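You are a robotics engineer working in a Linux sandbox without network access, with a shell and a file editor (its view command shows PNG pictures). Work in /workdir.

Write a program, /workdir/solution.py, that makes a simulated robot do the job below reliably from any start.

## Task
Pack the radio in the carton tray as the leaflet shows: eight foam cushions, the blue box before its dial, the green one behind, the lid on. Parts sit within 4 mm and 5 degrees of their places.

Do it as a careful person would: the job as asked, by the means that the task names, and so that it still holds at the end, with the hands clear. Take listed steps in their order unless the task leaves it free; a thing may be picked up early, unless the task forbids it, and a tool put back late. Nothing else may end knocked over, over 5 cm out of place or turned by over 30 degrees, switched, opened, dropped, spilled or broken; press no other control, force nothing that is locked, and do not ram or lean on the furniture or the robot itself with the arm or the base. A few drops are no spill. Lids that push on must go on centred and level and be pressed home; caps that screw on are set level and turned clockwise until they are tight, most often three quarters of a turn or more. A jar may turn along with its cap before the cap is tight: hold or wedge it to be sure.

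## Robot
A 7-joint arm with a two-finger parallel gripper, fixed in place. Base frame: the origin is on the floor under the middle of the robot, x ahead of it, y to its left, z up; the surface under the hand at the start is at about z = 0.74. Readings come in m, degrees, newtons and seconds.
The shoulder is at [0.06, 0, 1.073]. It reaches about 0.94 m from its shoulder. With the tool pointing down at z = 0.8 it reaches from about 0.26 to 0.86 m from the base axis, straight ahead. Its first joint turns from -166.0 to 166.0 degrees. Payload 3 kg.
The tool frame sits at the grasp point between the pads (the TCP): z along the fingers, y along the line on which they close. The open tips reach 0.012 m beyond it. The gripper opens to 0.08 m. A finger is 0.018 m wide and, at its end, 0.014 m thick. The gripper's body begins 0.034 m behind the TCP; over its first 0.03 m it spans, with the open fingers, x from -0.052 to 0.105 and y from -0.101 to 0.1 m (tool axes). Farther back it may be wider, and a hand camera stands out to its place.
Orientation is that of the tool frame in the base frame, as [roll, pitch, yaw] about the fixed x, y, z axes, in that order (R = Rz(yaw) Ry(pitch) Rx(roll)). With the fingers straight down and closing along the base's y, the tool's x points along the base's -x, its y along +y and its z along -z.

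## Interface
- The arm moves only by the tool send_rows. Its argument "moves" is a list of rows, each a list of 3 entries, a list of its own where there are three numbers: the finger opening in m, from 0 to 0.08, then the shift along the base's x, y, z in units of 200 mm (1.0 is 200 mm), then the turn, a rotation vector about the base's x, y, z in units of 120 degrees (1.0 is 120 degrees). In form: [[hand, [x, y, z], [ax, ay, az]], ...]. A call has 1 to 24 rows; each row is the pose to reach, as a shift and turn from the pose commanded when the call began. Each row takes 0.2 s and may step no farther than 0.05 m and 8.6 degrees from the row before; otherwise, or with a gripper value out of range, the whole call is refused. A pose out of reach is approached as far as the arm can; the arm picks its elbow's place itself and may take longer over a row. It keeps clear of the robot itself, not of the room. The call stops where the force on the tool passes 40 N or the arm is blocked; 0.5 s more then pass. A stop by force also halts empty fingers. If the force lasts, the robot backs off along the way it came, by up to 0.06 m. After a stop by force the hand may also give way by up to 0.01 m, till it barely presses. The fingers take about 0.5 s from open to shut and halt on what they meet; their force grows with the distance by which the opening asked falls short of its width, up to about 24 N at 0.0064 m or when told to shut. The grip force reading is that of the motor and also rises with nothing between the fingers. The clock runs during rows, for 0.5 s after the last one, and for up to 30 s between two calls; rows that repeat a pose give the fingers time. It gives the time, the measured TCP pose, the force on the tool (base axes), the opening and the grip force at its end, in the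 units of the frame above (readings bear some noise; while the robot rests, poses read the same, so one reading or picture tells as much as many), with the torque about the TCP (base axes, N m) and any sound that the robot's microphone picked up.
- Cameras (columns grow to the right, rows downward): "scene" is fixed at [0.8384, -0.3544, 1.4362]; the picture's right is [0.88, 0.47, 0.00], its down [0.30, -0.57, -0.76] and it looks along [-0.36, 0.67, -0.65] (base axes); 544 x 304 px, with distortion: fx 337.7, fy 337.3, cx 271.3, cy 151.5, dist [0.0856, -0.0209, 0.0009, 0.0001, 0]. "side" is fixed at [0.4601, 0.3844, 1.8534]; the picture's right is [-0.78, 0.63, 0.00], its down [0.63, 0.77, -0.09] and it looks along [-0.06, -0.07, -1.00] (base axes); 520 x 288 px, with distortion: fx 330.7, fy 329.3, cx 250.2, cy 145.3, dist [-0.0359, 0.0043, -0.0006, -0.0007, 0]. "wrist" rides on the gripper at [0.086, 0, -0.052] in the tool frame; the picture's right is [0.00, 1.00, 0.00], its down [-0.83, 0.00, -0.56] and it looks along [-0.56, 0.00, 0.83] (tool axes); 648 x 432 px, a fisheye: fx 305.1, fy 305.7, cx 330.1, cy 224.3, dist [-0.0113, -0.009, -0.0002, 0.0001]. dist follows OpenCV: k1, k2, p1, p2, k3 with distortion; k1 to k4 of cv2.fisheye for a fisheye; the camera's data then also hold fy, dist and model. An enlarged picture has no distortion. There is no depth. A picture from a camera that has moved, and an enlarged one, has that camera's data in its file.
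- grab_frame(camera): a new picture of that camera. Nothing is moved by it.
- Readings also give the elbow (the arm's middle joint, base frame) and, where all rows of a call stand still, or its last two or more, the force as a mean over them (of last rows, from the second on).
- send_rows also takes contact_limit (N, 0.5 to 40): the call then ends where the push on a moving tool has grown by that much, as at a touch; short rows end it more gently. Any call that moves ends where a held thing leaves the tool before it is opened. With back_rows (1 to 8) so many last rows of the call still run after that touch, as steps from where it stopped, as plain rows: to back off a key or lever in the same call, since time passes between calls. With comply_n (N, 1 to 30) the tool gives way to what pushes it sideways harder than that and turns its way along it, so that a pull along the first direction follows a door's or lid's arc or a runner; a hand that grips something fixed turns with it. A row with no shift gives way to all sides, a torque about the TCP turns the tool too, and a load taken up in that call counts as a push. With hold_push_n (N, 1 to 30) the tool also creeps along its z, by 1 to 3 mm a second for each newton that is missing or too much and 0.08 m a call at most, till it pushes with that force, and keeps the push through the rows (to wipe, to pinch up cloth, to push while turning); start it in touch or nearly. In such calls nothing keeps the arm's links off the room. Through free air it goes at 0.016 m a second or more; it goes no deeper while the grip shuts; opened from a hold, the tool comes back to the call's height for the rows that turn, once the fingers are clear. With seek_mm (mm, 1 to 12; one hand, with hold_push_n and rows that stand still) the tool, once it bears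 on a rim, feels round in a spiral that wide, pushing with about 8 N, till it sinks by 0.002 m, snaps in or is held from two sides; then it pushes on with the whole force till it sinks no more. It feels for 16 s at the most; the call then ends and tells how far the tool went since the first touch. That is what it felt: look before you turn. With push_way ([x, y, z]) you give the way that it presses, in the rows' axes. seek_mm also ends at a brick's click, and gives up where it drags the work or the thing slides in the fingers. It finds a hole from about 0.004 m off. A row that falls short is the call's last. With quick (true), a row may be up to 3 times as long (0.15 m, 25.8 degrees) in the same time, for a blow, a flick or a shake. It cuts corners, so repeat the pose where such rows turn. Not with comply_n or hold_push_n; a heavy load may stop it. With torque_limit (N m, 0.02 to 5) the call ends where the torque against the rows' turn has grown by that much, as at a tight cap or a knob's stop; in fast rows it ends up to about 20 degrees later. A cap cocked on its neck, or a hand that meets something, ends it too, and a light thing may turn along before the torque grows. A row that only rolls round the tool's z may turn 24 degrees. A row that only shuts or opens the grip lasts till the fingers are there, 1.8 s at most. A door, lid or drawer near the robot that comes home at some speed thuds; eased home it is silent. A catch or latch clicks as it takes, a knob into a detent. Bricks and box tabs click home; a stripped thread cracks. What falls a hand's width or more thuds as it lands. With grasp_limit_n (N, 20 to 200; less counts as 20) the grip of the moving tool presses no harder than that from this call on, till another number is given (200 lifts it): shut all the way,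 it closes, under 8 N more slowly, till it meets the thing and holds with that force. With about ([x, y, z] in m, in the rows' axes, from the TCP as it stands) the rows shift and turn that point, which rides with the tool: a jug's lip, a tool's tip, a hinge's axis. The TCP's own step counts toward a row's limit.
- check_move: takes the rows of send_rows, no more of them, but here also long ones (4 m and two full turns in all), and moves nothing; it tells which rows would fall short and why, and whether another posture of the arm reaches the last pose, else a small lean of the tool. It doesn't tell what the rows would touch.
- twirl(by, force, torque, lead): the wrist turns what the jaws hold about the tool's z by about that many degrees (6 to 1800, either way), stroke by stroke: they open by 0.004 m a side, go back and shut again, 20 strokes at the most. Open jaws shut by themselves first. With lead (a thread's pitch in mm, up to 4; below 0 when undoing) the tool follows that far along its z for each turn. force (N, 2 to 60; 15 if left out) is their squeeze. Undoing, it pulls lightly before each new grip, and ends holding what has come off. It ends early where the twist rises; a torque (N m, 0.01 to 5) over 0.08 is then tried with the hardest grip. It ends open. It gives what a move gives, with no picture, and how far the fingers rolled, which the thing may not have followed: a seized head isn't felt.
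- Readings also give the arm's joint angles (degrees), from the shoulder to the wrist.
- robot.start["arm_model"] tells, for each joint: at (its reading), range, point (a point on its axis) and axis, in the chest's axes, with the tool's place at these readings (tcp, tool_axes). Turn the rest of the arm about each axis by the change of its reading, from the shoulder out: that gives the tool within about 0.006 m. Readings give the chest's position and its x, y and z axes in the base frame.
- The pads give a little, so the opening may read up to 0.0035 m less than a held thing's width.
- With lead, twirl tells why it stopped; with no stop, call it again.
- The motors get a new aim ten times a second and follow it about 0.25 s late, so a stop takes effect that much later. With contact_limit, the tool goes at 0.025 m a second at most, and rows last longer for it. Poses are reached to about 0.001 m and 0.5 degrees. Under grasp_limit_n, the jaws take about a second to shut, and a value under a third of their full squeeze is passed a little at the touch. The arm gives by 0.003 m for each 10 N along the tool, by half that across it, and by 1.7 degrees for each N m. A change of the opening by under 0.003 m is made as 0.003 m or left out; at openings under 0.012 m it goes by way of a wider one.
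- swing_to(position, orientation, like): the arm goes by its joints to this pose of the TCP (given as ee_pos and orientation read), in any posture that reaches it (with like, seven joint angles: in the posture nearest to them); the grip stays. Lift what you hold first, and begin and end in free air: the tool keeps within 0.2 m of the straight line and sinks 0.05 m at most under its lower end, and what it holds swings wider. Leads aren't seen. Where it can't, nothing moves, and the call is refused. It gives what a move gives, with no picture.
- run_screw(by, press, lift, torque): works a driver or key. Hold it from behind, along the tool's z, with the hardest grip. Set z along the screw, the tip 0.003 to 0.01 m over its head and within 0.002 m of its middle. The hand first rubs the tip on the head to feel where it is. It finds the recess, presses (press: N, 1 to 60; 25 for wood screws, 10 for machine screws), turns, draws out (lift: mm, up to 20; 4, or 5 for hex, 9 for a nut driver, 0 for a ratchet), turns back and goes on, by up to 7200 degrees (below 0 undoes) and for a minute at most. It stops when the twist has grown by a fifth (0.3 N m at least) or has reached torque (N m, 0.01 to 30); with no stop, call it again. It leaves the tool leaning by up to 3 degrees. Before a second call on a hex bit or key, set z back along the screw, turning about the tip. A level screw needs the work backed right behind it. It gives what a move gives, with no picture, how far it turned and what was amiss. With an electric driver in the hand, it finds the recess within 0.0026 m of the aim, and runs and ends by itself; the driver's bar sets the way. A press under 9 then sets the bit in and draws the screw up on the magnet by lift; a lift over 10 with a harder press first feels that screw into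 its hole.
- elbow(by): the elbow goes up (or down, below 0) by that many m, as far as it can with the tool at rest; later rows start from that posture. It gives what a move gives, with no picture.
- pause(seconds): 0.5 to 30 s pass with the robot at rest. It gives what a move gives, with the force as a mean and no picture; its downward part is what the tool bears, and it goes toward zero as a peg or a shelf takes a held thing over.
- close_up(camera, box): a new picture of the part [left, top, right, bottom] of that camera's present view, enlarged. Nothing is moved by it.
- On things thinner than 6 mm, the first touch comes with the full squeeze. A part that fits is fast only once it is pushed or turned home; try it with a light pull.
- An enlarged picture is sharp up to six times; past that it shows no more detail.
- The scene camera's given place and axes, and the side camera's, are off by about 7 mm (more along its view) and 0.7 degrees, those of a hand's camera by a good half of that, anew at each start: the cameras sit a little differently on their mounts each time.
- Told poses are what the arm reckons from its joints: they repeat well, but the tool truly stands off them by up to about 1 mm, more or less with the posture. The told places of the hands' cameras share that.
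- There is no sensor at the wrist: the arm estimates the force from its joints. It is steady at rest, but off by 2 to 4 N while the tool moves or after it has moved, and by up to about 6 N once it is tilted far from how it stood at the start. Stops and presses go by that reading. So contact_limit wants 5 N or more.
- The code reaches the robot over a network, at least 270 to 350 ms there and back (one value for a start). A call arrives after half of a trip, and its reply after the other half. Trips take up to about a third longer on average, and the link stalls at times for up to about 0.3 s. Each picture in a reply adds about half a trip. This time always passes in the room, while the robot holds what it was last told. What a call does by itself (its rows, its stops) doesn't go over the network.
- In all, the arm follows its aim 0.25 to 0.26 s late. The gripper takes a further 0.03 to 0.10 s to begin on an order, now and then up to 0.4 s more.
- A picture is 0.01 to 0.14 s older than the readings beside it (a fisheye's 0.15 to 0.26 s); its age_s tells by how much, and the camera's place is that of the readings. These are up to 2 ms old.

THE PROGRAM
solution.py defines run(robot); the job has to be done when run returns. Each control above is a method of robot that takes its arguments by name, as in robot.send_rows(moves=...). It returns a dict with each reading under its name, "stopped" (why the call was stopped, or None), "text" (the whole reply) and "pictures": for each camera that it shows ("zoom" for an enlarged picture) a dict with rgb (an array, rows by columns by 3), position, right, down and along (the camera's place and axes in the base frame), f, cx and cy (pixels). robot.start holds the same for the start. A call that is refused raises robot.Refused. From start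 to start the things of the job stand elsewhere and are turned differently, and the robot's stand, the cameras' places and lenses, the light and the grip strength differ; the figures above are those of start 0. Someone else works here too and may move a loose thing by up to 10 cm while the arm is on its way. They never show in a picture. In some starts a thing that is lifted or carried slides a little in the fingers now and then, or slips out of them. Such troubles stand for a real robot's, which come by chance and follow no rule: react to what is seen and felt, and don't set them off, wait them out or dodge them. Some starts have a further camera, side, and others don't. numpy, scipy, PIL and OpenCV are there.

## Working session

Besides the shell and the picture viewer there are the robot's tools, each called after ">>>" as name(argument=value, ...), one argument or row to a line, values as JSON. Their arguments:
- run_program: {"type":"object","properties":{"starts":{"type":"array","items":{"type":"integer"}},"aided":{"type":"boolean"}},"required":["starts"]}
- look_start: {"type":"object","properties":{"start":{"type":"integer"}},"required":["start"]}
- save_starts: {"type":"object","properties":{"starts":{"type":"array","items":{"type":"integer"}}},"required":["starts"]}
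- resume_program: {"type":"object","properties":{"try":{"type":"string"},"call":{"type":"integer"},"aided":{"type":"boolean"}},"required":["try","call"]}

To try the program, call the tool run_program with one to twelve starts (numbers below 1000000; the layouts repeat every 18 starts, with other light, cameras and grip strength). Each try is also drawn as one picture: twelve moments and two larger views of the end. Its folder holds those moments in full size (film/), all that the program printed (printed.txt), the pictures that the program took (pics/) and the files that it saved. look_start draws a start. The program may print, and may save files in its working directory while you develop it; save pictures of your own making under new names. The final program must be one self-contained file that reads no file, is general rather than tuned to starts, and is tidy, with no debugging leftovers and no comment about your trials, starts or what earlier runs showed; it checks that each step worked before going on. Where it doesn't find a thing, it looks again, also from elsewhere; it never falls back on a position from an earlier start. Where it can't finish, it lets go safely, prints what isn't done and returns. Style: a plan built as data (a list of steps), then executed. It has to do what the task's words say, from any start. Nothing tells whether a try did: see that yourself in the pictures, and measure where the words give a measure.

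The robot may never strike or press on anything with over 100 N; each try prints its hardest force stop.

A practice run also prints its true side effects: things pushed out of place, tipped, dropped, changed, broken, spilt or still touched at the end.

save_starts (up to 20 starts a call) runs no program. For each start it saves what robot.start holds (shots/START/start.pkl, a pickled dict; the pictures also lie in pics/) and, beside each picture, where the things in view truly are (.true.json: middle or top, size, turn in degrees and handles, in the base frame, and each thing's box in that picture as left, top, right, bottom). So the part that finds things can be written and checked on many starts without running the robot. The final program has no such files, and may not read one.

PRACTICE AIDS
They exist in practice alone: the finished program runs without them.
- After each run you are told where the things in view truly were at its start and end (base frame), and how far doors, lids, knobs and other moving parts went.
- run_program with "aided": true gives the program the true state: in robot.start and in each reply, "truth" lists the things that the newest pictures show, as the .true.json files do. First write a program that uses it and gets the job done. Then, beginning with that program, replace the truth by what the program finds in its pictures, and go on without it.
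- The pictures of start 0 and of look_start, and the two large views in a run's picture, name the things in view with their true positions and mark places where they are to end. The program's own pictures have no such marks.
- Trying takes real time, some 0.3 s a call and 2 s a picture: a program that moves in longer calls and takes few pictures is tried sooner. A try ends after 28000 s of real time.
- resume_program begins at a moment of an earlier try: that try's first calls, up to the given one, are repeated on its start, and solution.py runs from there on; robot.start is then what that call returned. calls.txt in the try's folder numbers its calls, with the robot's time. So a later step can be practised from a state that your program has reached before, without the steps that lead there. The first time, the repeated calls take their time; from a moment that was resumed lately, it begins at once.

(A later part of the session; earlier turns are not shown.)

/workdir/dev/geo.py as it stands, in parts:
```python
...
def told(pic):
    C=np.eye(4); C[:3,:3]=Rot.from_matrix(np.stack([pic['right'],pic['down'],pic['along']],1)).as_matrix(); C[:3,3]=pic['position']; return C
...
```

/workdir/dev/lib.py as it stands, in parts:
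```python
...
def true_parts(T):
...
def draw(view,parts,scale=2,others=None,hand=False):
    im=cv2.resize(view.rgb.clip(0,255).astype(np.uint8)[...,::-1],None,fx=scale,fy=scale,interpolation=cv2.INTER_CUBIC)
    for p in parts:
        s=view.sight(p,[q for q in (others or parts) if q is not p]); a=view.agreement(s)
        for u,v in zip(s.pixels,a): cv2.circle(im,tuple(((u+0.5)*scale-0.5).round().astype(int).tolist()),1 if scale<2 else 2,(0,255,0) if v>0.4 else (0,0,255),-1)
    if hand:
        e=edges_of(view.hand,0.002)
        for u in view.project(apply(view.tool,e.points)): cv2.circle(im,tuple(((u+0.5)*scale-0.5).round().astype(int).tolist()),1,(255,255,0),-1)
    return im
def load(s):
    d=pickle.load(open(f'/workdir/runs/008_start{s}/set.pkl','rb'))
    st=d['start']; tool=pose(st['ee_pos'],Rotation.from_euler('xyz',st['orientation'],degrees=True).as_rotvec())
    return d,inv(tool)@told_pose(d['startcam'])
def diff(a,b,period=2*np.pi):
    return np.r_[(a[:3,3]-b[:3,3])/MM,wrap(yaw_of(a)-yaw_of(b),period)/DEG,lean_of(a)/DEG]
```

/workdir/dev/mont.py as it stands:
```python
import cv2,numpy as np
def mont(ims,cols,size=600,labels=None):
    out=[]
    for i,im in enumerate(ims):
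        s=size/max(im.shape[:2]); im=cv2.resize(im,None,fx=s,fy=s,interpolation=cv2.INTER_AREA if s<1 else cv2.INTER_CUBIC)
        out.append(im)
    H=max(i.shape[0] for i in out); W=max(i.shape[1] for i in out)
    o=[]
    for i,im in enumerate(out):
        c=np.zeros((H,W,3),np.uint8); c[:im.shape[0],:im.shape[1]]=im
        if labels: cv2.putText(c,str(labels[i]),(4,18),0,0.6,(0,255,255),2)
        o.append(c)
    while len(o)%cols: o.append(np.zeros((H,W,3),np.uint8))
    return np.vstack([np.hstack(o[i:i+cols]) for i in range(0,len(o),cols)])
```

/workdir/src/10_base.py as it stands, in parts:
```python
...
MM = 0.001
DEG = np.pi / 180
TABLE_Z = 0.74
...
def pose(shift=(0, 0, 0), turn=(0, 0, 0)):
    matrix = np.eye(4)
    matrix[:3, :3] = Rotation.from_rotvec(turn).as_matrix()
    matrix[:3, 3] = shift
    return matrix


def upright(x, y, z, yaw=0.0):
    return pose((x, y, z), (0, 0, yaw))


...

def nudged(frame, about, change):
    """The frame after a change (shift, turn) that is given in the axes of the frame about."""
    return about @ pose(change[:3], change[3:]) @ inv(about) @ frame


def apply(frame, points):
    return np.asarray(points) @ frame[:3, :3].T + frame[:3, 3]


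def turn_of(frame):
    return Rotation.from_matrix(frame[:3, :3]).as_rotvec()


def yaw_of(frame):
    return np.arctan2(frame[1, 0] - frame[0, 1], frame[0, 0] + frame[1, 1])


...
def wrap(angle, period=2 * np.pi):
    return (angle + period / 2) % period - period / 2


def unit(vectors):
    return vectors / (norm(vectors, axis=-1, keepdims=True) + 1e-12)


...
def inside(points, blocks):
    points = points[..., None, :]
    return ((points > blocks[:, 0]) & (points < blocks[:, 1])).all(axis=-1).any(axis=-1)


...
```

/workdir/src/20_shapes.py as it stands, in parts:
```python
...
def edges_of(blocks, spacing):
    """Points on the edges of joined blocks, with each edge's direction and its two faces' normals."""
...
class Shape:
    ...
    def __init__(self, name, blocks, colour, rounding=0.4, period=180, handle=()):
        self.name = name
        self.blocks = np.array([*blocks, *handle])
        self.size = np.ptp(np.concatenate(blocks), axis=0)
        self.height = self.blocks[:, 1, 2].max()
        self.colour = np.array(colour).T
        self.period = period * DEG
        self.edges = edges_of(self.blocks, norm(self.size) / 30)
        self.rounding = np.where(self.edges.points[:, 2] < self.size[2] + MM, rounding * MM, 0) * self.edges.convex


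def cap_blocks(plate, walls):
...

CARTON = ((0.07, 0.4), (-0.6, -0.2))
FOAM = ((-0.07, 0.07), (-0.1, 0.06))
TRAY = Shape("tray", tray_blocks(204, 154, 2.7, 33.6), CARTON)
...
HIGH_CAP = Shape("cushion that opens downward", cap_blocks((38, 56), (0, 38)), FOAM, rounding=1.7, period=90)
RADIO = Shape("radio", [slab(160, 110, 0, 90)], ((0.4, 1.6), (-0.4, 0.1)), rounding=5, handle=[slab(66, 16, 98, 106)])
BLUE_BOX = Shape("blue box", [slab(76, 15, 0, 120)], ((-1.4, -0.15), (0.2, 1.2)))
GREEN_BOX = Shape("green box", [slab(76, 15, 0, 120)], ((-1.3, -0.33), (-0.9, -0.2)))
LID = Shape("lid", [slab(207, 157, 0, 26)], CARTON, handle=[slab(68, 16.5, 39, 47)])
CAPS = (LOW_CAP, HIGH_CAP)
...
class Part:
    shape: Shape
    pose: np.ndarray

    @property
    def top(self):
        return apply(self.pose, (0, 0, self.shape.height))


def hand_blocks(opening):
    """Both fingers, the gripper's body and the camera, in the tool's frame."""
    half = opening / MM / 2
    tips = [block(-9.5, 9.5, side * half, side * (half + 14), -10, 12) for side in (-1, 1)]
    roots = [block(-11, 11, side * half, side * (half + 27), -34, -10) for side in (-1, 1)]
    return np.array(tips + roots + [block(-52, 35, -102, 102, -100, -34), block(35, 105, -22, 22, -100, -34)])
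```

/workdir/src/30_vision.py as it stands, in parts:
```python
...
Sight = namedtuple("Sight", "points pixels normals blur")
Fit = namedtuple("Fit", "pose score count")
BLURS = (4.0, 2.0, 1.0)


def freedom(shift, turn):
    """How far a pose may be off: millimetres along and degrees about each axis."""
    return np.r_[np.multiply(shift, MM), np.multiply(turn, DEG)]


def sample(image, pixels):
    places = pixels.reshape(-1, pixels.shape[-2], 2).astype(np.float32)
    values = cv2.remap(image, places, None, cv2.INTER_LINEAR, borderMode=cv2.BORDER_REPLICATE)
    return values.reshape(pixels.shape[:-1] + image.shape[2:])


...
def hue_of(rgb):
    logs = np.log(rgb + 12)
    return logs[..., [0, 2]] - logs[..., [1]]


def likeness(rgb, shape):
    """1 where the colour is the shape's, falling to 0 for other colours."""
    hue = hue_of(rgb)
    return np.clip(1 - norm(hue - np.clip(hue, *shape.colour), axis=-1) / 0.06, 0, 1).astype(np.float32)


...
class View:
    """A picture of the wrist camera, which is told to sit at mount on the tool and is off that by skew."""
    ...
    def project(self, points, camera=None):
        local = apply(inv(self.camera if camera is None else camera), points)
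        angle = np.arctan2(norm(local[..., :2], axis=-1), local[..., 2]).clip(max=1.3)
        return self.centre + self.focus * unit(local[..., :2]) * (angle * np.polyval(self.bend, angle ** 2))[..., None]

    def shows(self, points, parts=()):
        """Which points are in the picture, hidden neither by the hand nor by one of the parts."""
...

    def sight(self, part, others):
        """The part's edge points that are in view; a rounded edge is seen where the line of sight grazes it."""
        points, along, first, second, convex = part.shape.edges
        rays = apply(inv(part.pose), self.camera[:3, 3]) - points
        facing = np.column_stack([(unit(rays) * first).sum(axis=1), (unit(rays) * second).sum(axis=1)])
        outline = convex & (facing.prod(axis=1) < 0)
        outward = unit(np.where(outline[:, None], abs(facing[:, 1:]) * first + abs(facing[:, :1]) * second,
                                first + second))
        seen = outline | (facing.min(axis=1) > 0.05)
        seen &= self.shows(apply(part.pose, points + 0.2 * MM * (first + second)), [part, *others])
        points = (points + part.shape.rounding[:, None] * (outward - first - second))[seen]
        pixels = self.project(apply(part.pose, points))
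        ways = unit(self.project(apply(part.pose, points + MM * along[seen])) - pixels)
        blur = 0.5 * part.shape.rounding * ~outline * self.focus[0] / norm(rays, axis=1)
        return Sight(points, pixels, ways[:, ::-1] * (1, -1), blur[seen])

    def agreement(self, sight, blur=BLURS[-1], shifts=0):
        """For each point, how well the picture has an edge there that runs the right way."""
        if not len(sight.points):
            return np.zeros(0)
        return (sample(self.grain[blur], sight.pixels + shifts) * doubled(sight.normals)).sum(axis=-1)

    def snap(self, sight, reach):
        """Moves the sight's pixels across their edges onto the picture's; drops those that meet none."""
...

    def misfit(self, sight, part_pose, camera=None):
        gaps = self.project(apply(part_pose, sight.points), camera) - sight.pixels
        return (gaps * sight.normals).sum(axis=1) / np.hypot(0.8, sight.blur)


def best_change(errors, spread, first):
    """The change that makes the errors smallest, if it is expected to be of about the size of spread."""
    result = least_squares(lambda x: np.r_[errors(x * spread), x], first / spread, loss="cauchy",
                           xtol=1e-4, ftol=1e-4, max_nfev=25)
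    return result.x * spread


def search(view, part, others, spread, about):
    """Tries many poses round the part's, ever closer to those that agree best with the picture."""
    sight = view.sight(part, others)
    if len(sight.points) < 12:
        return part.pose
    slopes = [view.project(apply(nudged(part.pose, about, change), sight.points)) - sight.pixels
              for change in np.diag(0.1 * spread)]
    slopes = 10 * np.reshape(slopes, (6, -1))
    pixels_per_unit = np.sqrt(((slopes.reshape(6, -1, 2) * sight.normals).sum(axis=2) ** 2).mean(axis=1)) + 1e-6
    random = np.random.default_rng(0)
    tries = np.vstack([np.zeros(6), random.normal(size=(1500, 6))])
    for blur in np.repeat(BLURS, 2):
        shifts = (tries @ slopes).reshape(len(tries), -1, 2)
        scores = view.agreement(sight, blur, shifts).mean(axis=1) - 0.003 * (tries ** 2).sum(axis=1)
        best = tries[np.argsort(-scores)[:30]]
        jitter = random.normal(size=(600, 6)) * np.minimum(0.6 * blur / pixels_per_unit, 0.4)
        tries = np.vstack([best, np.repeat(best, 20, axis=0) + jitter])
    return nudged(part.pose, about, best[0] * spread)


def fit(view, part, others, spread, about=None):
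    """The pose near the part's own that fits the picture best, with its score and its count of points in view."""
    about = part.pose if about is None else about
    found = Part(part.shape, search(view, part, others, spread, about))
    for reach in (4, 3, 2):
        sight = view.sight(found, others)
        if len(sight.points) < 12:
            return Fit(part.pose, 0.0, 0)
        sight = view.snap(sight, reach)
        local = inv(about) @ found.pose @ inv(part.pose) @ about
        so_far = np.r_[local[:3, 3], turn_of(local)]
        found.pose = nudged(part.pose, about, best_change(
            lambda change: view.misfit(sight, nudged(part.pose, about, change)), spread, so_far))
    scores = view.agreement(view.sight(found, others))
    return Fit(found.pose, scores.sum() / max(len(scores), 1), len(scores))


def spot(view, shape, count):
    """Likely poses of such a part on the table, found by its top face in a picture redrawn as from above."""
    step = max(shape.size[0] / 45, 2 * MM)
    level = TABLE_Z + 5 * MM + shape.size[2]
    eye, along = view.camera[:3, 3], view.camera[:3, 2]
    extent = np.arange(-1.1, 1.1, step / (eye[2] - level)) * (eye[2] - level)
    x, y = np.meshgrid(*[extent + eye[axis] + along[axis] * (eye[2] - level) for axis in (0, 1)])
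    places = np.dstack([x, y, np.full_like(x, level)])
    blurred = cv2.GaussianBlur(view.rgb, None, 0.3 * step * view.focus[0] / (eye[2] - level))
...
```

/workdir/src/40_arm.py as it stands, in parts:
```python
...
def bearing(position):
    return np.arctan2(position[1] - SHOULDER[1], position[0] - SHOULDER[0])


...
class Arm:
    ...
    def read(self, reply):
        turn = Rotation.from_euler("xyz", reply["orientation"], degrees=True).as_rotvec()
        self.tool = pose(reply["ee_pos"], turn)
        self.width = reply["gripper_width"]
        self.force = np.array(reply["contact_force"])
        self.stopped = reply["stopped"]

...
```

View /workdir/v/a.png

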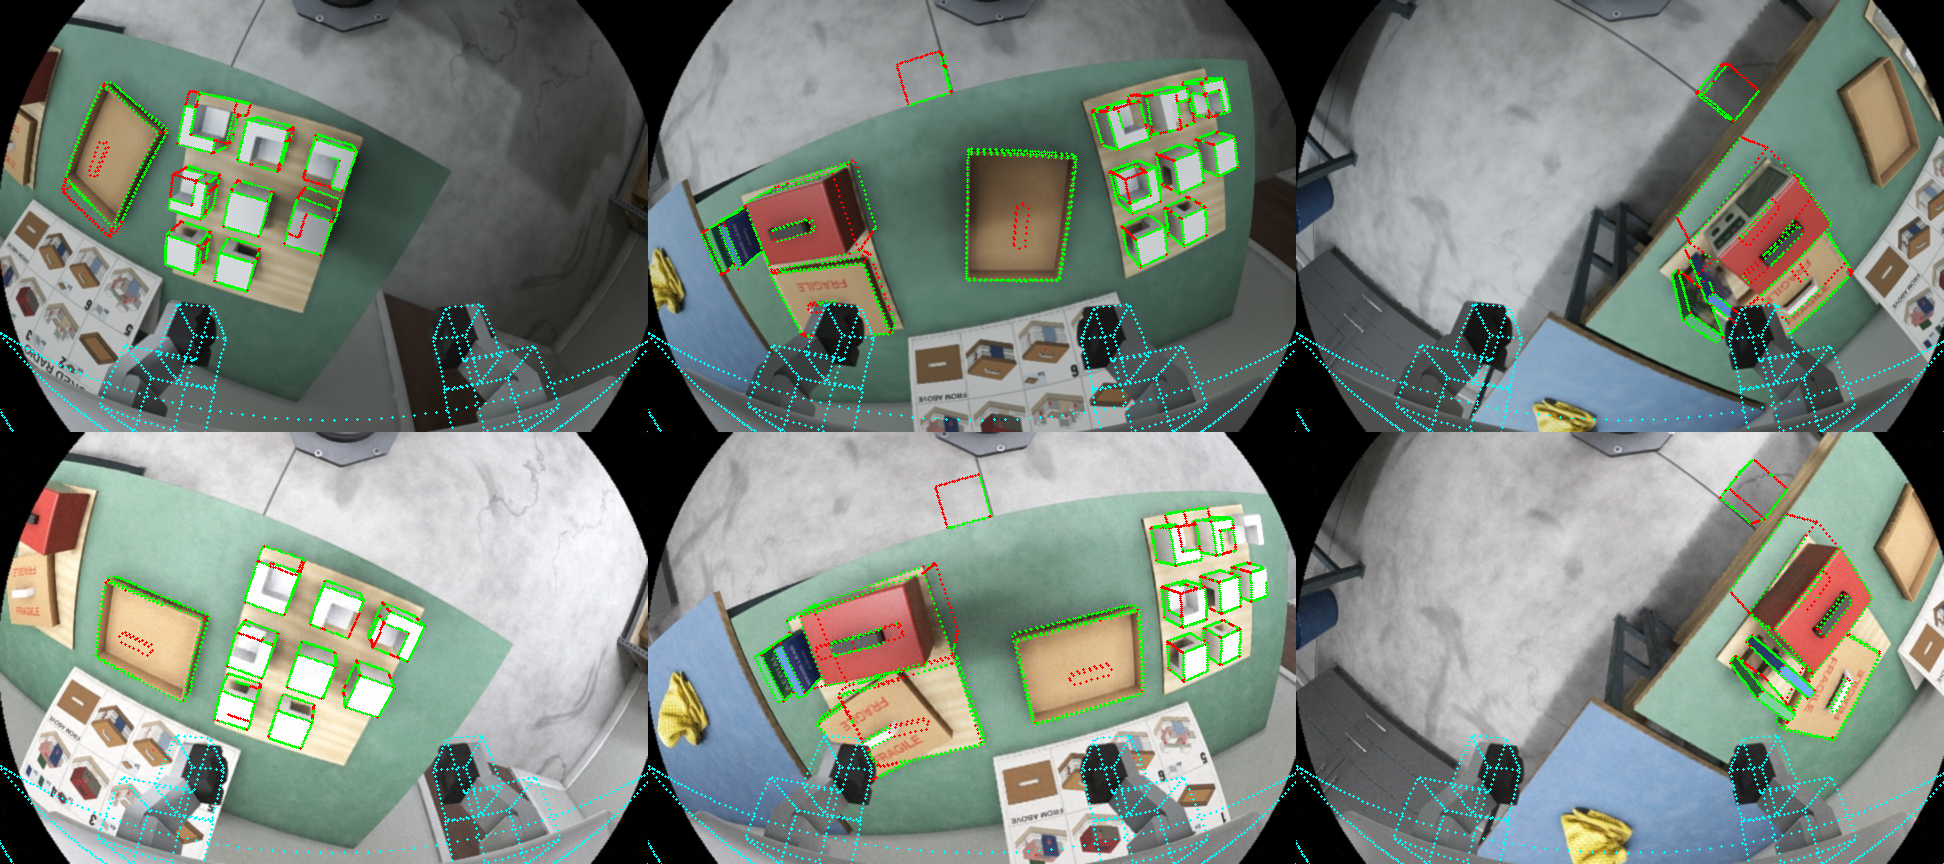

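```bash
cd /workdir && python - <<'E'
s=open('src/20_shapes.py').read()
s=s.replace('''        self.edges = edges_of(self.blocks, norm(self.size) / 30)
''','''        self.edges = edges_of(self.blocks, norm(self.size) / 30)
        shares = np.array(list(itertools.product(np.linspace(0.15, 0.85, 5), np.linspace(0.2, 0.8, 3), [1])))
        self.skin = np.concatenate([low + (high - low) * shares + (0, 0, 0.2 * MM) for low, high in blocks])
''')
open('src/20_shapes.py','w').write(s)
s=open('src/30_vision.py').read()
s=s.replace('''    scores = view.agreement(view.sight(found, others))
    return Fit(found.pose, scores.sum() / max(len(scores), 1), len(scores))
''','''    return judge(view, found, others)
''')
s=s.replace('''def fit(view, part''','''def judge(view, part, others):
    """Scores a part, from 0 to 1, by its edges and the colour of its upper faces."""
    edges = view.agreement(view.sight(part, others))
    skin = apply(part.pose, part.shape.skin)
    skin = skin[view.shows(skin, [part, *others])]
    colour = likeness(sample(view.rgb, view.project(skin)), part.shape).mean() if len(skin) > 3 else 1
    return Fit(part.shape, part.pose, edges.sum() / max(len(edges), 1) * min(colour / 0.6, 1), len(edges))


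def evidence(found):
    """Grows with each edge point that the picture bears out and falls with each that it doesn't."""
    return (found.score - 0.35) * found.count


def fit(view, part''')
s=s.replace('Fit = namedtuple("Fit", "pose score count")','Fit = namedtuple("Fit", "shape pose score count")').replace("Fit(part.pose, 0.0, 0)","Fit(part.shape, part.pose, 0.0, 0)")
s+='''def calibrate(views, tray):
    """The camera's skew on its mount that makes views of the tray from several sides agree, and the tray's pose."""
    sights = []
    for view in views:
        found = fit(view, tray, [], freedom((5, 5, 4), (0.5, 0.5, 1.5)))
        if found.score > 0.5:
            sights.append((view, view.snap(view.sight(found, []), 2)))
    if len(sights) < 3:
        return None

    def poses(change):
        return pose(change[:3], change[3:6]), tray.pose @ upright(*change[6:8], TABLE_Z - tray.pose[2, 3], change[8])

    def errors(change):
        skew, tray_pose = poses(change)
        return np.concatenate([view.misfit(sight, tray_pose, view.told @ skew) for view, sight in sights])

    spread = np.r_[freedom((4, 4, 6), (0.5, 0.5, 0.5)), 10 * MM, 10 * MM, 3 * DEG]
    return poses(best_change(errors, spread, np.zeros(9)))


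'''
open('src/30_vision.py','w').write(s)
E
cat > dev/t2.py <<'E'
from lib import *
cols={}
for s in (0,2,7,15,19,22):
    d,mount=load(s); T=true_parts(d['truth'])
    tray=[p for p in T if p.shape is TRAY][0]
    V={k:View(d[k],d[k]['w'],mount,np.eye(4)) for k in d if k[:3] in('swe','cal','hov')}
    for sel in ((0,1,2,3,4),(0,1,2),(1,3,4)):
        skew,tp=calibrate([V[f'cal{i}'] for i in sel],tray)
        print(s,sel,'skew',skew[:3,3]/MM,turn_of(skew)/DEG,'tray',diff(tp,tray.pose))
    skew,tp=calibrate([V[f'cal{i}'] for i in range(5)],tray)
    for v in V.values(): v.camera=v.told@skew
    pickle.dump(skew,open(f'dev/skew{s}.pkl','wb'))
    print('  per view',[ (lambda f:(round(f.score,2),diff(f.pose,tp)[:4].round(1).tolist()))(fit(V[f'cal{i}'],Part(TRAY,tp),[],freedom((3,3,2),(.2,.2,1)))) for i in range(5)])
    for k,v in V.items():
        for p in T:
            sk=apply(p.pose,p.shape.skin); sk=sk[v.shows(sk,T)]
            if len(sk)>3: cols.setdefault(p.shape.name,[]).append(np.median(hue_of(sample(v.rgb,v.project(sk))),axis=0))
for n,c in cols.items(): print(n,len(c),np.percentile(c,[0,3,25,50,75,97,100],axis=0).T.round(2).tolist())
E
python dev/t2.py | sed 's/np.float64//g;s/np.float32//g'
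```

```text
0 (0, 1, 2, 3, 4) skew [-0.34 -1.27 -4.96] [ 0.17 -0.23 -0.42] tray [ 0.19 -0.51  0.   -0.07  0.  ]
0 (0, 1, 2) skew [ 0.1   0.46 -5.  ] [ 0.43 -0.31 -0.39] tray [ 0.18 -0.8   0.   -0.13  0.  ]
0 (1, 3, 4) skew [-0.25 -1.7  -4.95] [ 0.07 -0.3  -0.24] tray [ 0.21 -0.33  0.   -0.26  0.  ]
  per view [((0.89), [-0.1, -0.3, 0.1, 0.0]), ((0.9), [-0.1, 0.0, -1.0, 0.0]), ((0.88), [0.2, -0.1, 0.1, -0.0]), ((0.89), [0.0, 0.2, -0.0, -0.1]), ((0.89), [0.0, 0.2, 0.0, 0.1])]
2 (0, 1, 2, 3, 4) skew [-3.38 -0.05 -7.49] [-0.13 -0.27  0.59] tray [-0.08 -0.72  0.    0.04  0.  ]
2 (0, 1, 2) skew [-4.39  0.91 -7.39] [ 0.01 -0.03  0.19] tray [-0.16 -0.82  0.    0.52  0.  ]
2 (1, 3, 4) skew [-2.96 -0.31 -7.57] [-0.19 -0.46  0.96] tray [-0.02 -0.7   0.   -0.39  0.  ]
  per view [((0.86), [0.1, -0.9, -0.5, 0.0]), ((0.84), [-0.3, -0.1, -0.3, -0.1]), ((0.89), [-0.3, 0.1, -0.7, -0.1]), ((0.89), [-0.0, 0.1, -0.4, -0.0]), ((0.86), [0.0, 0.1, 0.2, 0.0])]
7 (0, 1, 2, 3, 4) skew [ 2.38  2.58 -2.2 ] [-0.23  0.35 -0.5 ] tray [-0.94  0.02  0.    0.31  0.  ]
7 (0, 1, 2) skew [ 4.51  3.87 -1.99] [-0.04 -0.09  0.04] tray [-0.82 -0.07  0.   -0.37  0.  ]
7 (1, 3, 4) skew [ 2.08  2.4  -2.28] [-0.26  0.55 -0.94] tray [-1.1  -0.    0.    0.78  0.  ]
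  per view [((0.89), [0.3, 0.1, -0.3, 0.0]), ((0.9), [0.0, -0.6, 0.4, 0.0]), ((0.93), [-0.1, 0.0, -0.2, -0.0]), ((0.91), [-0.2, 0.1, 0.0, -0.0]), ((0.9), [0.0, -0.0, -0.4, 0.0])]
15 (0, 1, 2, 3, 4) skew [-0.24  1.21 -4.41] [-0.01  0.65 -0.1 ] tray [ 0.23 -0.44  0.    0.05  0.  ]
15 (0, 1, 2) skew [ 1.52  3.26 -4.34] [0.3  0.31 0.18] tray [ 0.11 -0.49  0.   -0.35  0.  ]
15 (1, 3, 4) skew [-0.2   1.05 -4.38] [-0.05  0.58  0.12] tray [ 0.27 -0.49  0.   -0.2   0.  ]
  per view [((0.91), [0.4, -0.5, -1.8, 0.0]), ((0.88), [-0.3, 0.5, -0.3, -0.1]), ((0.91), [-0.3, -0.0, -0.6, -0.0]), ((0.93), [0.0, 0.0, -0.0, 0.0]), ((0.87), [0.1, 0.0, 0.1, -0.0])]
19 (0, 1, 2, 3, 4) skew [-1.71 -0.78  7.82] [-0.58  0.91 -0.2 ] tray [-0.75 -1.23  0.   -0.11  0.  ]
19 (0, 1, 2) skew [0.12 2.47 7.5 ] [-0.07  0.56  0.04] tray [-0.77 -1.46  0.   -0.47  0.  ]
19 (1, 3, 4) skew [-1.73 -0.69  7.87] [-0.56  0.75  0.39] tray [-0.7  -1.12  0.   -0.72  0.  ]
  per view [((0.91), [0.2, -0.5, -1.1, 0.1]), ((0.89), [-0.2, 0.1, -0.4, -0.0]), ((0.91), [0.3, -0.1, -0.1, -0.0]), ((0.92), [-0.0, 0.1, -0.3, 0.0]), ((0.89), [-0.0, 0.2, 0.2, -0.0])]
22 (0, 1, 2, 3, 4) skew [-0.74 -2.43 -4.36] [-0.24  0.23  0.6 ] tray [ 0.84  1.51  0.   -0.91  0.  ]
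22 (0, 1, 2) skew [-1.59 -2.07 -4.54] [-0.2   0.43  0.21] tray [ 0.75  1.63  0.   -0.46  0.  ]
22 (1, 3, 4) skew [-0.26 -2.21 -4.25] [-0.16  0.1   0.62] tray [ 0.97  1.31  0.   -0.99  0.  ]
  per view [((0.88), [0.4, 0.1, -0.9, 0.1]), ((0.89), [-0.1, -0.3, 0.5, 0.0]), ((0.89), [-0.3, 0.2, -0.8, 0.0]), ((0.88), [-0.1, -0.1, -0.2, 0.0]), ((0.87), [0.3, 0.0, 0.2, -0.1])]
tray 76 [[0.13, 0.14, 0.16, 0.18, 0.2, 0.22, 0.24], [-0.37, -0.36, -0.33, -0.29, -0.25, -0.23, -0.22]]
cushion that opens upward 194 [[-0.03, -0.03, -0.02, 0.0, 0.02, 0.03, 0.03], [-0.05, -0.04, -0.02, -0.0, 0.01, 0.03, 0.03]]
cushion that opens downward 177 [[-0.03, -0.02, -0.02, -0.0, 0.02, 0.03, 0.03], [-0.05, -0.03, -0.01, 0.0, 0.01, 0.03, 0.04]]
lid 51 [[0.14, 0.15, 0.19, 0.21, 0.23, 0.27, 0.34], [-0.37, -0.36, -0.34, -0.3, -0.25, -0.23, -0.23]]
radio 34 [[0.35, 0.42, 0.7, 0.76, 0.81, 0.84, 0.86], [-0.16, -0.16, -0.13, -0.09, -0.05, -0.04, -0.01]]
blue box 25 [[-0.46, -0.43, -0.39, -0.36, -0.33, -0.19, -0.05], [0.06, 0.19, 0.31, 0.34, 0.41, 0.49, 0.5]]
green box 21 [[-0.54, -0.52, -0.49, -0.46, -0.43, -0.31, -0.3], [-0.4, -0.4, -0.36, -0.34, -0.28, -0.15, -0.02]]
```

```bash
cd /workdir && cat >> dev/lib.py <<'E'
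def truth(s):
    t={}
    for c in ('scene','wrist','side'):
        try: L=json.load(open(f'/workdir/shots/{s}/pics/000_{c}.true.json'))['things']
        except FileNotFoundError: continue
        for x in L: t[(x['name'],tuple(x['centre']))]=x
    return list(t.values())
E
cat > dev/t3.py <<'E'
from lib import *
for s in range(18):
    T=truth(s); g=lambda n:[x for x in T if n in x['name']]
    tr=g('tray')[0]; lf=g('leaflet'); ra=g('red table'); b=g('board for the radio')
    print(s,'tray',tr['centre'][:2],tr['yaw'],'bearing',round(bearing(np.array(tr['centre']))/DEG),'leaflet',lf and lf[0]['yaw'],'tray-leaflet',lf and round(wrap((tr['yaw']-lf[0]['yaw'])*DEG)/DEG),'radio-board',ra and b and round(wrap((ra[0]['yaw']-b[0]['yaw'])*DEG)/DEG))
E
python dev/t3.py; ls runs/003_start0/pics runs/002_start0/pics | head -40
```

```text
0 tray [0.51, 0.381] 83.0 bearing 40 leaflet -46.0 tray-leaflet 129 radio-board []
1 tray [0.516, 0.423] -25.0 bearing 43 leaflet [] tray-leaflet [] radio-board []
2 tray [0.655, 0.389] -29.0 bearing 33 leaflet [] tray-leaflet [] radio-board []
3 tray [0.475, 0.514] -111.0 bearing 51 leaflet [] tray-leaflet [] radio-board []
4 tray [0.579, 0.498] -44.0 bearing 44 leaflet [] tray-leaflet [] radio-board []
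5 tray [0.569, 0.313] -24.0 bearing 32 leaflet -44.0 tray-leaflet 20 radio-board 0
6 tray [0.46, 0.366] -88.0 bearing 42 leaflet [] tray-leaflet [] radio-board []
7 tray [0.612, 0.395] 29.0 bearing 36 leaflet [] tray-leaflet [] radio-board []
8 tray [0.523, 0.368] 124.0 bearing 38 leaflet [] tray-leaflet [] radio-board []
9 tray [0.617, 0.341] 50.0 bearing 31 leaflet [] tray-leaflet [] radio-board []
10 tray [0.6, 0.341] 85.0 bearing 32 leaflet [] tray-leaflet [] radio-board []
11 tray [0.46, 0.465] 106.0 bearing 49 leaflet [] tray-leaflet [] radio-board []
12 tray [0.493, 0.34] -48.0 bearing 38 leaflet [] tray-leaflet [] radio-board []
13 tray [0.537, 0.369] 61.0 bearing 38 leaflet [] tray-leaflet [] radio-board []
14 tray [0.512, 0.435] 136.0 bearing 44 leaflet [] tray-leaflet [] radio-board []
15 tray [0.718, 0.01] -72.0 bearing 1 leaflet [] tray-leaflet [] radio-board []
16 tray [0.633, 0.4] -44.0 bearing 35 leaflet [] tray-leaflet [] radio-board []
17 tray [0.521, 0.489] -9.0 bearing 47 leaflet [] tray-leaflet [] radio-board []
runs/002_start0/pics:
000_scene.json
000_scene.png
000_side.json
000_side.png
000_wrist.json
000_wrist.png
001_zoom.json
001_zoom.png
002_zoom.json
002_zoom.png
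003_zoom.json
003_zoom.png
004_zoom.json
004_zoom.png
005_zoom.json
005_zoom.png
006_zoom.json
006_zoom.png
007_zoom.json
007_zoom.png
008_wrist.json
008_wrist.png

runs/003_start0/pics:
000_scene.json
000_scene.png
000_side.json
000_side.png
000_wrist.json
000_wrist.png
002_wrist.json
002_wrist.png
003_zoom.json
003_zoom.png
004_zoom.json
004_zoom.png
005_zoom.json
005_zoom.png
006_zoom.json
```

```bash
cd /workdir && python - <<'E'
s=open('src/10_base.py').read()
a=s.index('def nudged'); b=s.index('def apply')
s=s[:a]+'''def motion(frame, change):
    """The motion that a change (shift, turn), given in the frame's axes, is in the base frame."""
    return frame @ pose(change[:3], change[3:]) @ inv(frame)


'''+s[b:]
open('src/10_base.py','w').write(s)

s=open('src/20_shapes.py').read()
s=s.replace("CARTON = ((0.07, 0.4), (-0.6, -0.2))","CARTON = ((0.08, 0.4), (-0.6, -0.17))").replace("((-1.3, -0.33), (-0.9, -0.2))","((-1.3, -0.33), (-0.9, -0.14))").replace("((0.4, 1.6), (-0.4, 0.1))","((0.35, 1.6), (-0.3, 0.1))").replace("((-1.4, -0.15), (0.2, 1.2))","((-1.4, -0.1), (0.15, 1.2))")
s=s.replace('''    @property
    def top(self):
        return apply(self.pose, (0, 0, self.shape.height))
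''','''    @property
    def middle(self):
        return apply(self.pose, (0, 0, self.shape.size[2] / 2))


def moved(parts, move):
    return [Part(part.shape, move @ part.pose) for part in parts]


def touches(points, parts, aside, above):
    """Whether a point is in or under one of the parts, grown by these margins."""
    growth = [(-aside, -aside, -1), (aside, aside, above)]
    return any(inside(apply(inv(part.pose), points), part.shape.blocks + growth).any() for part in parts)
''')
s=s.replace('''        self.height = self.blocks[:, 1, 2].max()
''','')
open('src/20_shapes.py','w').write(s)

s=open('src/30_vision.py').read()
s=s.replace('Fit = namedtuple("Fit", "shape pose score count")','Fit = namedtuple("Fit", "parts score count")')
a=s.index('    def sight(self'); b=s.index('    def agreement')
s=s[:a]+'''    def edges(self, part, everything):
        """The part's edge points that are in view; a rounded edge is seen where the line of sight grazes it."""
        points, along, first, second, convex = part.shape.edges
        rays = apply(inv(part.pose), self.camera[:3, 3]) - points
        facing = np.column_stack([(unit(rays) * first).sum(axis=1), (unit(rays) * second).sum(axis=1)])
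        outline = convex & (facing.prod(axis=1) < 0)
        outward = unit(np.where(outline[:, None], abs(facing[:, 1:]) * first + abs(facing[:, :1]) * second,
                                first + second))
        seen = outline | (facing.min(axis=1) > 0.05)
        seen &= self.shows(apply(part.pose, points + 0.2 * MM * (first + second)), everything)
        points = apply(part.pose, points + part.shape.rounding[:, None] * (outward - first - second))[seen]
        pixels = self.project(points)
        ways = unit(self.project(points + MM * along[seen] @ part.pose[:3, :3].T) - pixels)
        blur = 0.5 * part.shape.rounding * ~outline * self.focus[0] / norm(rays, axis=1)
        return Sight(points, pixels, ways[:, ::-1] * (1, -1), blur[seen])

    def sight(self, parts, others):
        return Sight(*map(np.concatenate, zip(*[self.edges(part, [*parts, *others]) for part in parts])))

'''+s[b:]
s=s.replace('''        if not len(sight.points):
            return np.zeros(0)
''','')
s=s.replace('''    def misfit(self, sight, part_pose, camera=None):
        gaps = self.project(apply(part_pose, sight.points), camera)''','''    def misfit(self, sight, move, camera=None):
        gaps = self.project(apply(move, sight.points), camera)''')
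a=s.index('def search('); b=s.index('def spot(')
s=s[:a]+'''def search(view, sight, spread, frame):
    """Tries many changes of pose, ever closer to those that agree best with the picture."""
    slopes = 10 * np.array([view.project(apply(motion(frame, change), sight.points)) - sight.pixels
                            for change in np.diag(spread / 10)])
    pixels_moved = np.sqrt(((slopes * sight.normals).sum(axis=2) ** 2).mean(axis=1)) + 1e-6
    random = np.random.default_rng(0)
    tries = np.vstack([np.zeros(6), random.normal(size=(1500, 6))])
    for blur in np.repeat(BLURS, 2):
        scores = view.agreement(sight, blur, np.tensordot(tries, slopes, 1)).mean(axis=1)
        best = tries[np.argsort(0.003 * (tries ** 2).sum(axis=1) - scores)[:30]]
        jitter = random.normal(size=(600, 6)) * np.minimum(0.6 * blur / pixels_moved, 0.4)
        tries = np.vstack([best, np.repeat(best, 20, axis=0) + jitter])
    return best[0] * spread


def judge(view, parts, others):
    """Scores parts where they are taken to be, from 0 to 1, by their edges and their upper faces' colour."""
    sight = view.sight(parts, others)
    if len(sight.points) < FEWEST_POINTS:
        return Fit(parts, 0.0, 0)
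    colours = []
    for part in parts:
        skin = apply(part.pose, part.shape.skin)
        colours.extend(likeness(sample(view.rgb, view.project(skin)), part.shape)[view.shows(skin, [*parts, *others])])
    colour = min(np.mean(colours) / 0.6, 1) if len(colours) > 3 else 1
    return Fit(parts, view.agreement(sight).mean() * colour, len(sight.points))


def evidence(found):
    """Grows with each edge point that the picture bears out and falls with each that it doesn't."""
    return (found.score - 0.35) * found.count


def fit(view, parts, others, spread, frame=None):
    """Moves the parts, as one body and by about spread along the frame's axes, to where the picture has them."""
    frame = parts[0].pose if frame is None else frame
    change = np.zeros(6)
    for reach in (None, 4, 3, 2):
        move = motion(frame, change)
        sight = view.sight(moved(parts, move), others)
        if len(sight.points) < FEWEST_POINTS:
            break
        if reach is None:
            change = search(view, sight, spread, frame)
        else:
            sight = view.snap(sight, reach)
            change = best_change(lambda new: view.misfit(sight, motion(frame, new) @ inv(move)), spread, change)
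    return judge(view, moved(parts, motion(frame, change)), others)


def guises(part):
    """What else a part with this outline could be: a cushion may open up or down, towards any corner."""
    if part.shape not in CAPS:
        return [part]
    return [Part(shape, part.pose @ upright(0, 0, 0, quarter * 90 * DEG)) for shape in CAPS for quarter in range(4)]


def recognise(view, part, others, spread):
    """Fits a loose part, then takes the guise that the picture bears out best."""
    found = fit(view, [part], others, spread)
    likeliest = sorted(guises(found.parts[0]), key=lambda guise: -evidence(judge(view, [guise], others)))
    return max([fit(view, [guise], others, spread / 3) for guise in likeliest[:2]], key=evidence)


'''+s[b:]
s=s.replace("BLURS = (4.0, 2.0, 1.0)\n","BLURS = (4.0, 2.0, 1.0)\nFEWEST_POINTS = 12\n")
a=s.index('def calibrate(')
s=s[:a]+'''def calibrate(views, tray):
    """The camera's skew on its mount that makes views of the tray from several sides agree."""
    sights = []
    for view in views:
        found = fit(view, [tray], [], freedom((5, 5, 4), (0.5, 0.5, 1.5)))
        if found.score > 0.6:
            sights.append((view, view.snap(view.sight(found.parts, []), 2), inv(found.parts[0].pose)))
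    if len(sights) < 4:
        return None
    level = upright(*tray.pose[:2, 3], TABLE_Z, yaw_of(tray.pose))

    def errors(change):
        skew, tray_pose = pose(change[:3], change[3:6]), level @ upright(*change[6:8], 0, change[8])
        return np.concatenate([view.misfit(sight, tray_pose @ back, view.told @ skew) for view, sight, back in sights])

    change = best_change(errors, np.r_[freedom((4, 4, 6), (0.5, 0.5, 0.5)), 0.01, 0.01, 3 * DEG], np.zeros(9))
    return pose(change[:3], change[3:6]) if np.median(abs(errors(change))) < 0.8 else None


'''
open('src/30_vision.py','w').write(s)
s=open('dev/lib.py').read()
s=s.replace("view.sight(p,[q for q in (others or parts) if q is not p]); a=view.agreement(s)","view.sight([p],[q for q in (others or parts) if q is not p])\n        if not len(s.points): continue\n        a=view.agreement(s)")
open('dev/lib.py','w').write(s)
E
cat > dev/t4.py <<'E'
from lib import *
for s in (0,2,7,15,19,22):
    d,mount=load(s); T=true_parts(d['truth']); skew=pickle.load(open(f'dev/skew{s}.pkl','rb'))
    st=d['start']; b0=bearing(np.array(st['ee_pos']))
    V={k:View(d[k],d[k]['w'],mount,skew) for k in d if k[:3] in('swe','cal','hov')}
    for k,v in V.items():
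        if k[:3]=='cal': continue
        row=[]
        for p in T:
            m=v.project(p.middle[None])[0]
            if not(v.shows(p.middle[None])[0] and norm(m-(330,200))<(230 if k[0]=='s' else 130)): continue
            g=Part(p.shape if p.shape not in CAPS else HIGH_CAP,p.pose@upright(0.004,-0.003,0.003,0.04))
            f=recognise(v,g,[q for q in T if q is not p],freedom((6,6,4),(.7,.7,4))); e=diff(f.parts[0].pose,p.pose)
            ok=f.parts[0].shape is p.shape and abs(e[3])<10
            row.append(f"{p.shape.name[-6:]} {f.score:.2f} "+(f"{norm(e[:2]):.1f},{e[2]:.1f},{e[4]:.1f}" if ok else f"WRONG({f.parts[0].shape.name[-6:]},{e[3]:.0f})"))
        print(s,k,' | '.join(row))
for s in range(36):
    st=pickle.load(open(f'shots/{s}/start.pkl','rb')); b0=bearing(np.array(st['ee_pos'])); T=true_parts(truth(s)); B=[(bearing(p.middle)-b0)/DEG for p in T]
    print(s,round(b0/DEG),round(min(B)),round(max(B)),len(T),np.round(st['ee_pos'],2),end='; ')
E
python dev/t4.py
```

```text
0 sweep70 tray 0.88 1.5,0.4,0.4 | upward 0.68 1.3,-3.6,0.0 | upward 0.74 1.6,-7.9,0.4 | upward 0.61 3.5,-2.9,0.7 | upward 0.63 5.2,-2.6,4.0 | wnward 0.85 WRONG(wnward,93) | wnward 0.69 WRONG(wnward,89) | wnward 0.79 WRONG(wnward,87) | wnward 0.74 WRONG(wnward,-180)
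0 sweep30 tray 0.85 1.0,-4.4,1.4 | upward 0.70 3.6,4.3,1.0 | wnward 0.61 WRONG(wnward,92) | radio 0.88 1.5,-0.7,0.2 | ue box 0.80 2.9,-1.5,0.2 | en box 0.78 3.3,-1.7,0.1 | lid 0.87 1.4,-0.4,0.2
0 sweep-10 radio 0.79 2.6,-0.7,1.3 | ue box 0.81 0.4,-0.8,0.1 | en box 0.72 0.4,-0.2,0.1 | lid 0.80 5.2,5.2,0.7
0 hover0 upward 0.85 1.0,-0.5,0.5 | wnward 0.84 0.8,-0.4,1.2
0 hover1 upward 0.84 1.6,-0.6,0.4 | wnward 0.84 WRONG(wnward,-177)
0 hover2 wnward 0.88 WRONG(wnward,-176) | wnward 0.79 WRONG(wnward,88)
0 hover3 radio 0.89 0.6,-0.2,0.1
0 hover4 ue box 0.92 0.9,-0.7,0.0 | en box 0.82 1.2,-0.2,0.1 | lid 0.86 0.5,-0.8,0.1
0 hover5 lid 0.91 0.9,0.3,0.6
2 sweep70 upward 0.69 WRONG(wnward,-97) | upward 0.71 1.6,-4.8,0.3 | upward 0.63 1.5,2.2,1.2 | upward 0.50 WRONG(wnward,-90) | wnward 0.80 WRONG(wnward,-177) | wnward 0.81 WRONG(wnward,90) | wnward 0.74 WRONG(wnward,87) | wnward 0.69 WRONG(wnward,89)
2 sweep30 tray 0.83 2.4,-0.1,1.9 | upward 0.65 2.5,2.5,0.7 | upward 0.72 1.5,-1.9,0.3 | upward 0.67 1.3,1.2,0.2 | wnward 0.69 WRONG(wnward,93) | wnward 0.69 WRONG(wnward,87) | wnward 0.63 WRONG(wnward,91) | radio 0.81 2.5,-0.2,0.5 | ue box 0.83 5.6,-2.8,0.3 | lid 0.85 3.4,-1.4,0.1
2 sweep-10 radio 0.79 6.9,-5.0,2.3 | ue box 0.76 2.7,-1.6,0.2 | en box 0.69 2.7,-2.3,0.3 | lid 0.83 3.5,1.7,0.2
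2 hover0 upward 0.83 0.7,-0.7,0.3 | wnward 0.86 WRONG(wnward,89)
2 hover1 upward 0.84 0.8,-0.8,0.7 | wnward 0.86 WRONG(wnward,-177)
2 hover2 wnward 0.87 WRONG(wnward,-177) | wnward 0.82 WRONG(wnward,87)
2 hover3 radio 0.86 0.8,-0.3,0.0
2 hover4 ue box 0.91 0.3,-0.8,0.2 | en box 0.82 0.4,-1.5,0.2 | lid 0.76 0.9,-0.4,0.3
2 hover5 lid 0.70 1.3,-0.2,0.3
7 sweep70 tray 0.86 3.4,-4.9,1.2 | upward 0.75 0.9,-2.8,1.1 | upward 0.63 0.2,-1.8,0.5 | upward 0.66 1.0,1.6,0.7 | upward 0.66 0.8,1.7,0.5 | wnward 0.77 WRONG(wnward,-178) | wnward 0.80 WRONG(wnward,89) | wnward 0.76 WRONG(wnward,85) | wnward 0.69 WRONG(wnward,91)
7 sweep30 tray 0.89 1.2,0.4,0.2 | upward 0.66 1.7,1.0,0.4 | upward 0.67 1.9,1.1,0.3 | upward 0.64 1.0,0.2,0.6 | wnward 0.61 WRONG(wnward,93) | wnward 0.66 WRONG(wnward,88) | wnward 0.62 WRONG(wnward,91) | radio 0.84 1.3,-1.0,0.4 | ue box 0.72 WRONG(ue box,15)
7 sweep-10 radio 0.84 1.2,-2.0,1.1 | ue box 0.70 0.6,-0.6,0.5 | en box 0.71 1.7,-2.1,0.1 | lid 0.78 4.0,3.5,0.5
7 hover0 upward 0.83 0.5,-0.5,0.5 | wnward 0.87 WRONG(wnward,89)
7 hover1 upward 0.78 1.0,-0.3,0.4 | wnward 0.84 WRONG(wnward,-177)
7 hover2 wnward 0.85 WRONG(wnward,-177) | wnward 0.82 WRONG(wnward,87)
7 hover3 radio 0.93 2.9,-0.8,1.9 | ue box 0.93 0.9,-0.2,0.3
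7 hover4 ue box 0.90 0.7,-1.2,0.2 | en box 0.83 0.4,-1.7,0.1 | lid 0.81 1.0,0.1,0.2
15 sweep70 upward 0.75 0.7,-1.2,1.0
15 sweep30 tray 0.88 0.8,-2.9,1.3 | upward 0.65 1.2,2.3,1.1 | upward 0.68 0.2,-1.9,0.6 | upward 0.71 0.4,3.3,1.6 | upward 0.51 WRONG(wnward,-89) | wnward 0.79 WRONG(wnward,-175) | wnward 0.74 WRONG(wnward,89) | wnward 0.74 WRONG(wnward,89) | wnward 0.76 WRONG(wnward,-179)
15 sweep-10 tray 0.85 0.1,-0.9,2.0 | upward 0.71 1.3,2.1,1.5 | upward 0.65 2.3,3.1,0.8 | wnward 0.60 WRONG(wnward,91) | radio 0.80 1.0,-2.2,1.0 | ue box 0.78 2.5,3.3,1.2 | en box 0.83 2.8,-3.4,0.3 | lid 0.87 1.6,-1.5,0.6
15 hover0 upward 0.85 0.9,-0.6,0.6 | wnward 0.87 1.1,-0.2,1.1
15 hover1 upward 0.85 1.0,-0.8,0.7 | wnward 0.86 WRONG(wnward,-177)
15 hover2 wnward 0.89 WRONG(wnward,-177) | wnward 0.83 WRONG(wnward,87)
15 hover3 radio 0.91 0.8,-0.3,0.0
15 hover4 ue box 0.92 1.1,-1.3,0.3 | en box 0.82 1.6,-1.2,0.4 | lid 0.86 1.3,-0.1,0.2
15 hover5 lid 0.93 0.4,-0.3,0.1
19 sweep70 tray 0.88 1.2,-1.9,0.4 | upward 0.60 WRONG(wnward,-92) | upward 0.75 10.8,-34.5,7.1 | upward 0.67 1.0,4.1,2.2 | upward 0.56 WRONG(wnward,91) | wnward 0.83 WRONG(wnward,95) | wnward 0.74 WRONG(wnward,89) | wnward 0.75 WRONG(wnward,87) | wnward 0.75 WRONG(wnward,-89)
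19 sweep30 tray 0.87 1.7,-0.0,1.6 | upward 0.72 0.7,1.1,1.1 | upward 0.67 2.3,3.1,1.2 | wnward 0.60 WRONG(wnward,91) | radio 0.87 1.6,-1.9,0.7 | ue box 0.83 2.6,3.9,3.3 | en box 0.85 3.1,-3.3,0.3 | lid 0.87 0.8,-0.9,0.2
19 sweep-10 radio 0.82 1.5,0.5,0.4 | ue box 0.75 1.1,-1.3,0.2 | en box 0.79 1.5,-0.3,1.0 | lid 0.82 3.3,3.6,0.2
19 hover0 upward 0.86 0.8,-0.5,0.5 | wnward 0.88 0.6,-0.1,1.1
19 hover1 upward 0.87 0.8,-0.6,0.7 | wnward 0.87 WRONG(wnward,-177)
19 hover2 wnward 0.89 WRONG(wnward,-177) | wnward 0.83 WRONG(wnward,87)
19 hover3 radio 0.92 1.2,-0.6,0.6
19 hover4 ue box 0.91 0.4,-0.9,0.2 | en box 0.83 1.4,-0.7,0.1 | lid 0.85 1.2,0.4,0.3
19 hover5 lid 0.92 0.9,0.1,0.4
22 sweep70 tray 0.83 2.1,-5.7,1.5 | upward 0.65 1.5,3.4,0.6 | upward 0.76 2.6,-2.7,1.9 | upward 0.63 0.1,1.3,1.7 | upward 0.68 3.2,-1.6,3.1 | wnward 0.79 WRONG(wnward,-176) | wnward 0.68 WRONG(wnward,88) | wnward 0.67 WRONG(wnward,87) | wnward 0.68 WRONG(wnward,-90)
22 sweep30 tray 0.84 4.0,-0.1,1.6 | upward 0.61 5.1,7.0,2.6 | upward 0.61 4.2,5.3,1.0 | wnward 0.58 WRONG(wnward,91) | radio 0.83 2.1,-1.4,1.1 | ue box 0.82 19.1,16.2,1.3 | en box 0.83 2.9,-1.3,0.9 | lid 0.88 1.9,-0.6,0.5
22 sweep-10 radio 0.81 5.0,0.3,0.4 | ue box 0.81 4.1,2.3,1.0 | en box 0.65 4.1,0.0,0.7 | lid 0.76 7.8,0.7,1.0
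22 hover0 upward 0.82 1.8,-0.6,0.7 | wnward 0.78 WRONG(wnward,88)
22 hover1 upward 0.82 1.3,-0.7,0.8 | wnward 0.80 WRONG(wnward,-178)
22 hover2 wnward 0.86 WRONG(wnward,-178) | wnward 0.75 WRONG(wnward,86)
22 hover3 radio 0.87 1.0,-0.3,0.1
22 hover4 ue box 0.90 2.0,-0.7,0.5 | en box 0.77 1.5,-1.2,0.5 | lid 0.84 1.6,1.4,0.4
22 hover5 lid 0.77 1.1,0.3,0.8
0 48 -47 35 13 [0.39 0.37 1.05]; 1 39 -36 41 13 [0.4  0.27 1.03]; 2 -17 13 90 13 [ 0.48 -0.13  1.02]; 3 80 -72 9 13 [0.13 0.38 1.  ]; 4 73 -67 6 13 [0.21 0.49 1.04]; 5 26 -34 49 13 [0.51 0.22 1.  ]; 6 82 -82 5 13 [0.12 0.43 1.04]; 7 -14 12 84 13 [ 0.51 -0.11  1.07]; 8 82 -86 8 13 [0.11 0.4  1.04]; 9 -12 10 78 13 [ 0.52 -0.1   0.99]; 10 66 -67 5 13 [0.21 0.34 1.09]; 11 67 -60 21 13 [0.21 0.34 1.02]; 12 67 -73 16 13 [0.23 0.4  1.04]; 13 67 -69 19 13 [0.23 0.41 1.  ]; 14 86 -83 1 13 [0.09 0.51 1.  ]; 15 -1 -39 39 13 [ 0.48 -0.01  1.01]; 16 31 -30 37 13 [0.43 0.22 1.09]; 17 77 -70 9 13 [0.16 0.45 1.09]; 18 18 -17 66 13 [0.38 0.1  1.06]; 19 81 -78 -1 13 [0.13 0.46 1.08]; 20 52 -56 21 13 [0.37 0.4  1.04]; 21 75 -68 13 13 [0.17 0.42 1.03]; 22 76 -70 3 13 [0.19 0.5  1.04]; 23 39 -47 36 13 [0.4  0.27 0.99]; 24 90 -90 -3 13 [0.06 0.52 1.07]; 25 14 -16 56 13 [0.53 0.12 1.  ]; 26 84 -87 7 13 [0.1  0.42 1.04]; 27 31 -32 35 13 [0.43 0.22 1.07]; 28 -13 11 84 13 [ 0.38 -0.07  1.07]; 29 59 -52 29 13 [0.33 0.45 1.07]; 30 7 -13 75 13 [0.44 0.05 1.08]; 31 8 -10 78 13 [0.45 0.05 1.03]; 32 9 -6 78 13 [0.42 0.06 1.04]; 33 27 -67 11 13 [0.45 0.2  1.02]; 34 77 -76 -8 13 [0.16 0.44 1.09]; 35 67 -60 19 13 [0.24 0.42 0.99]; 
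```

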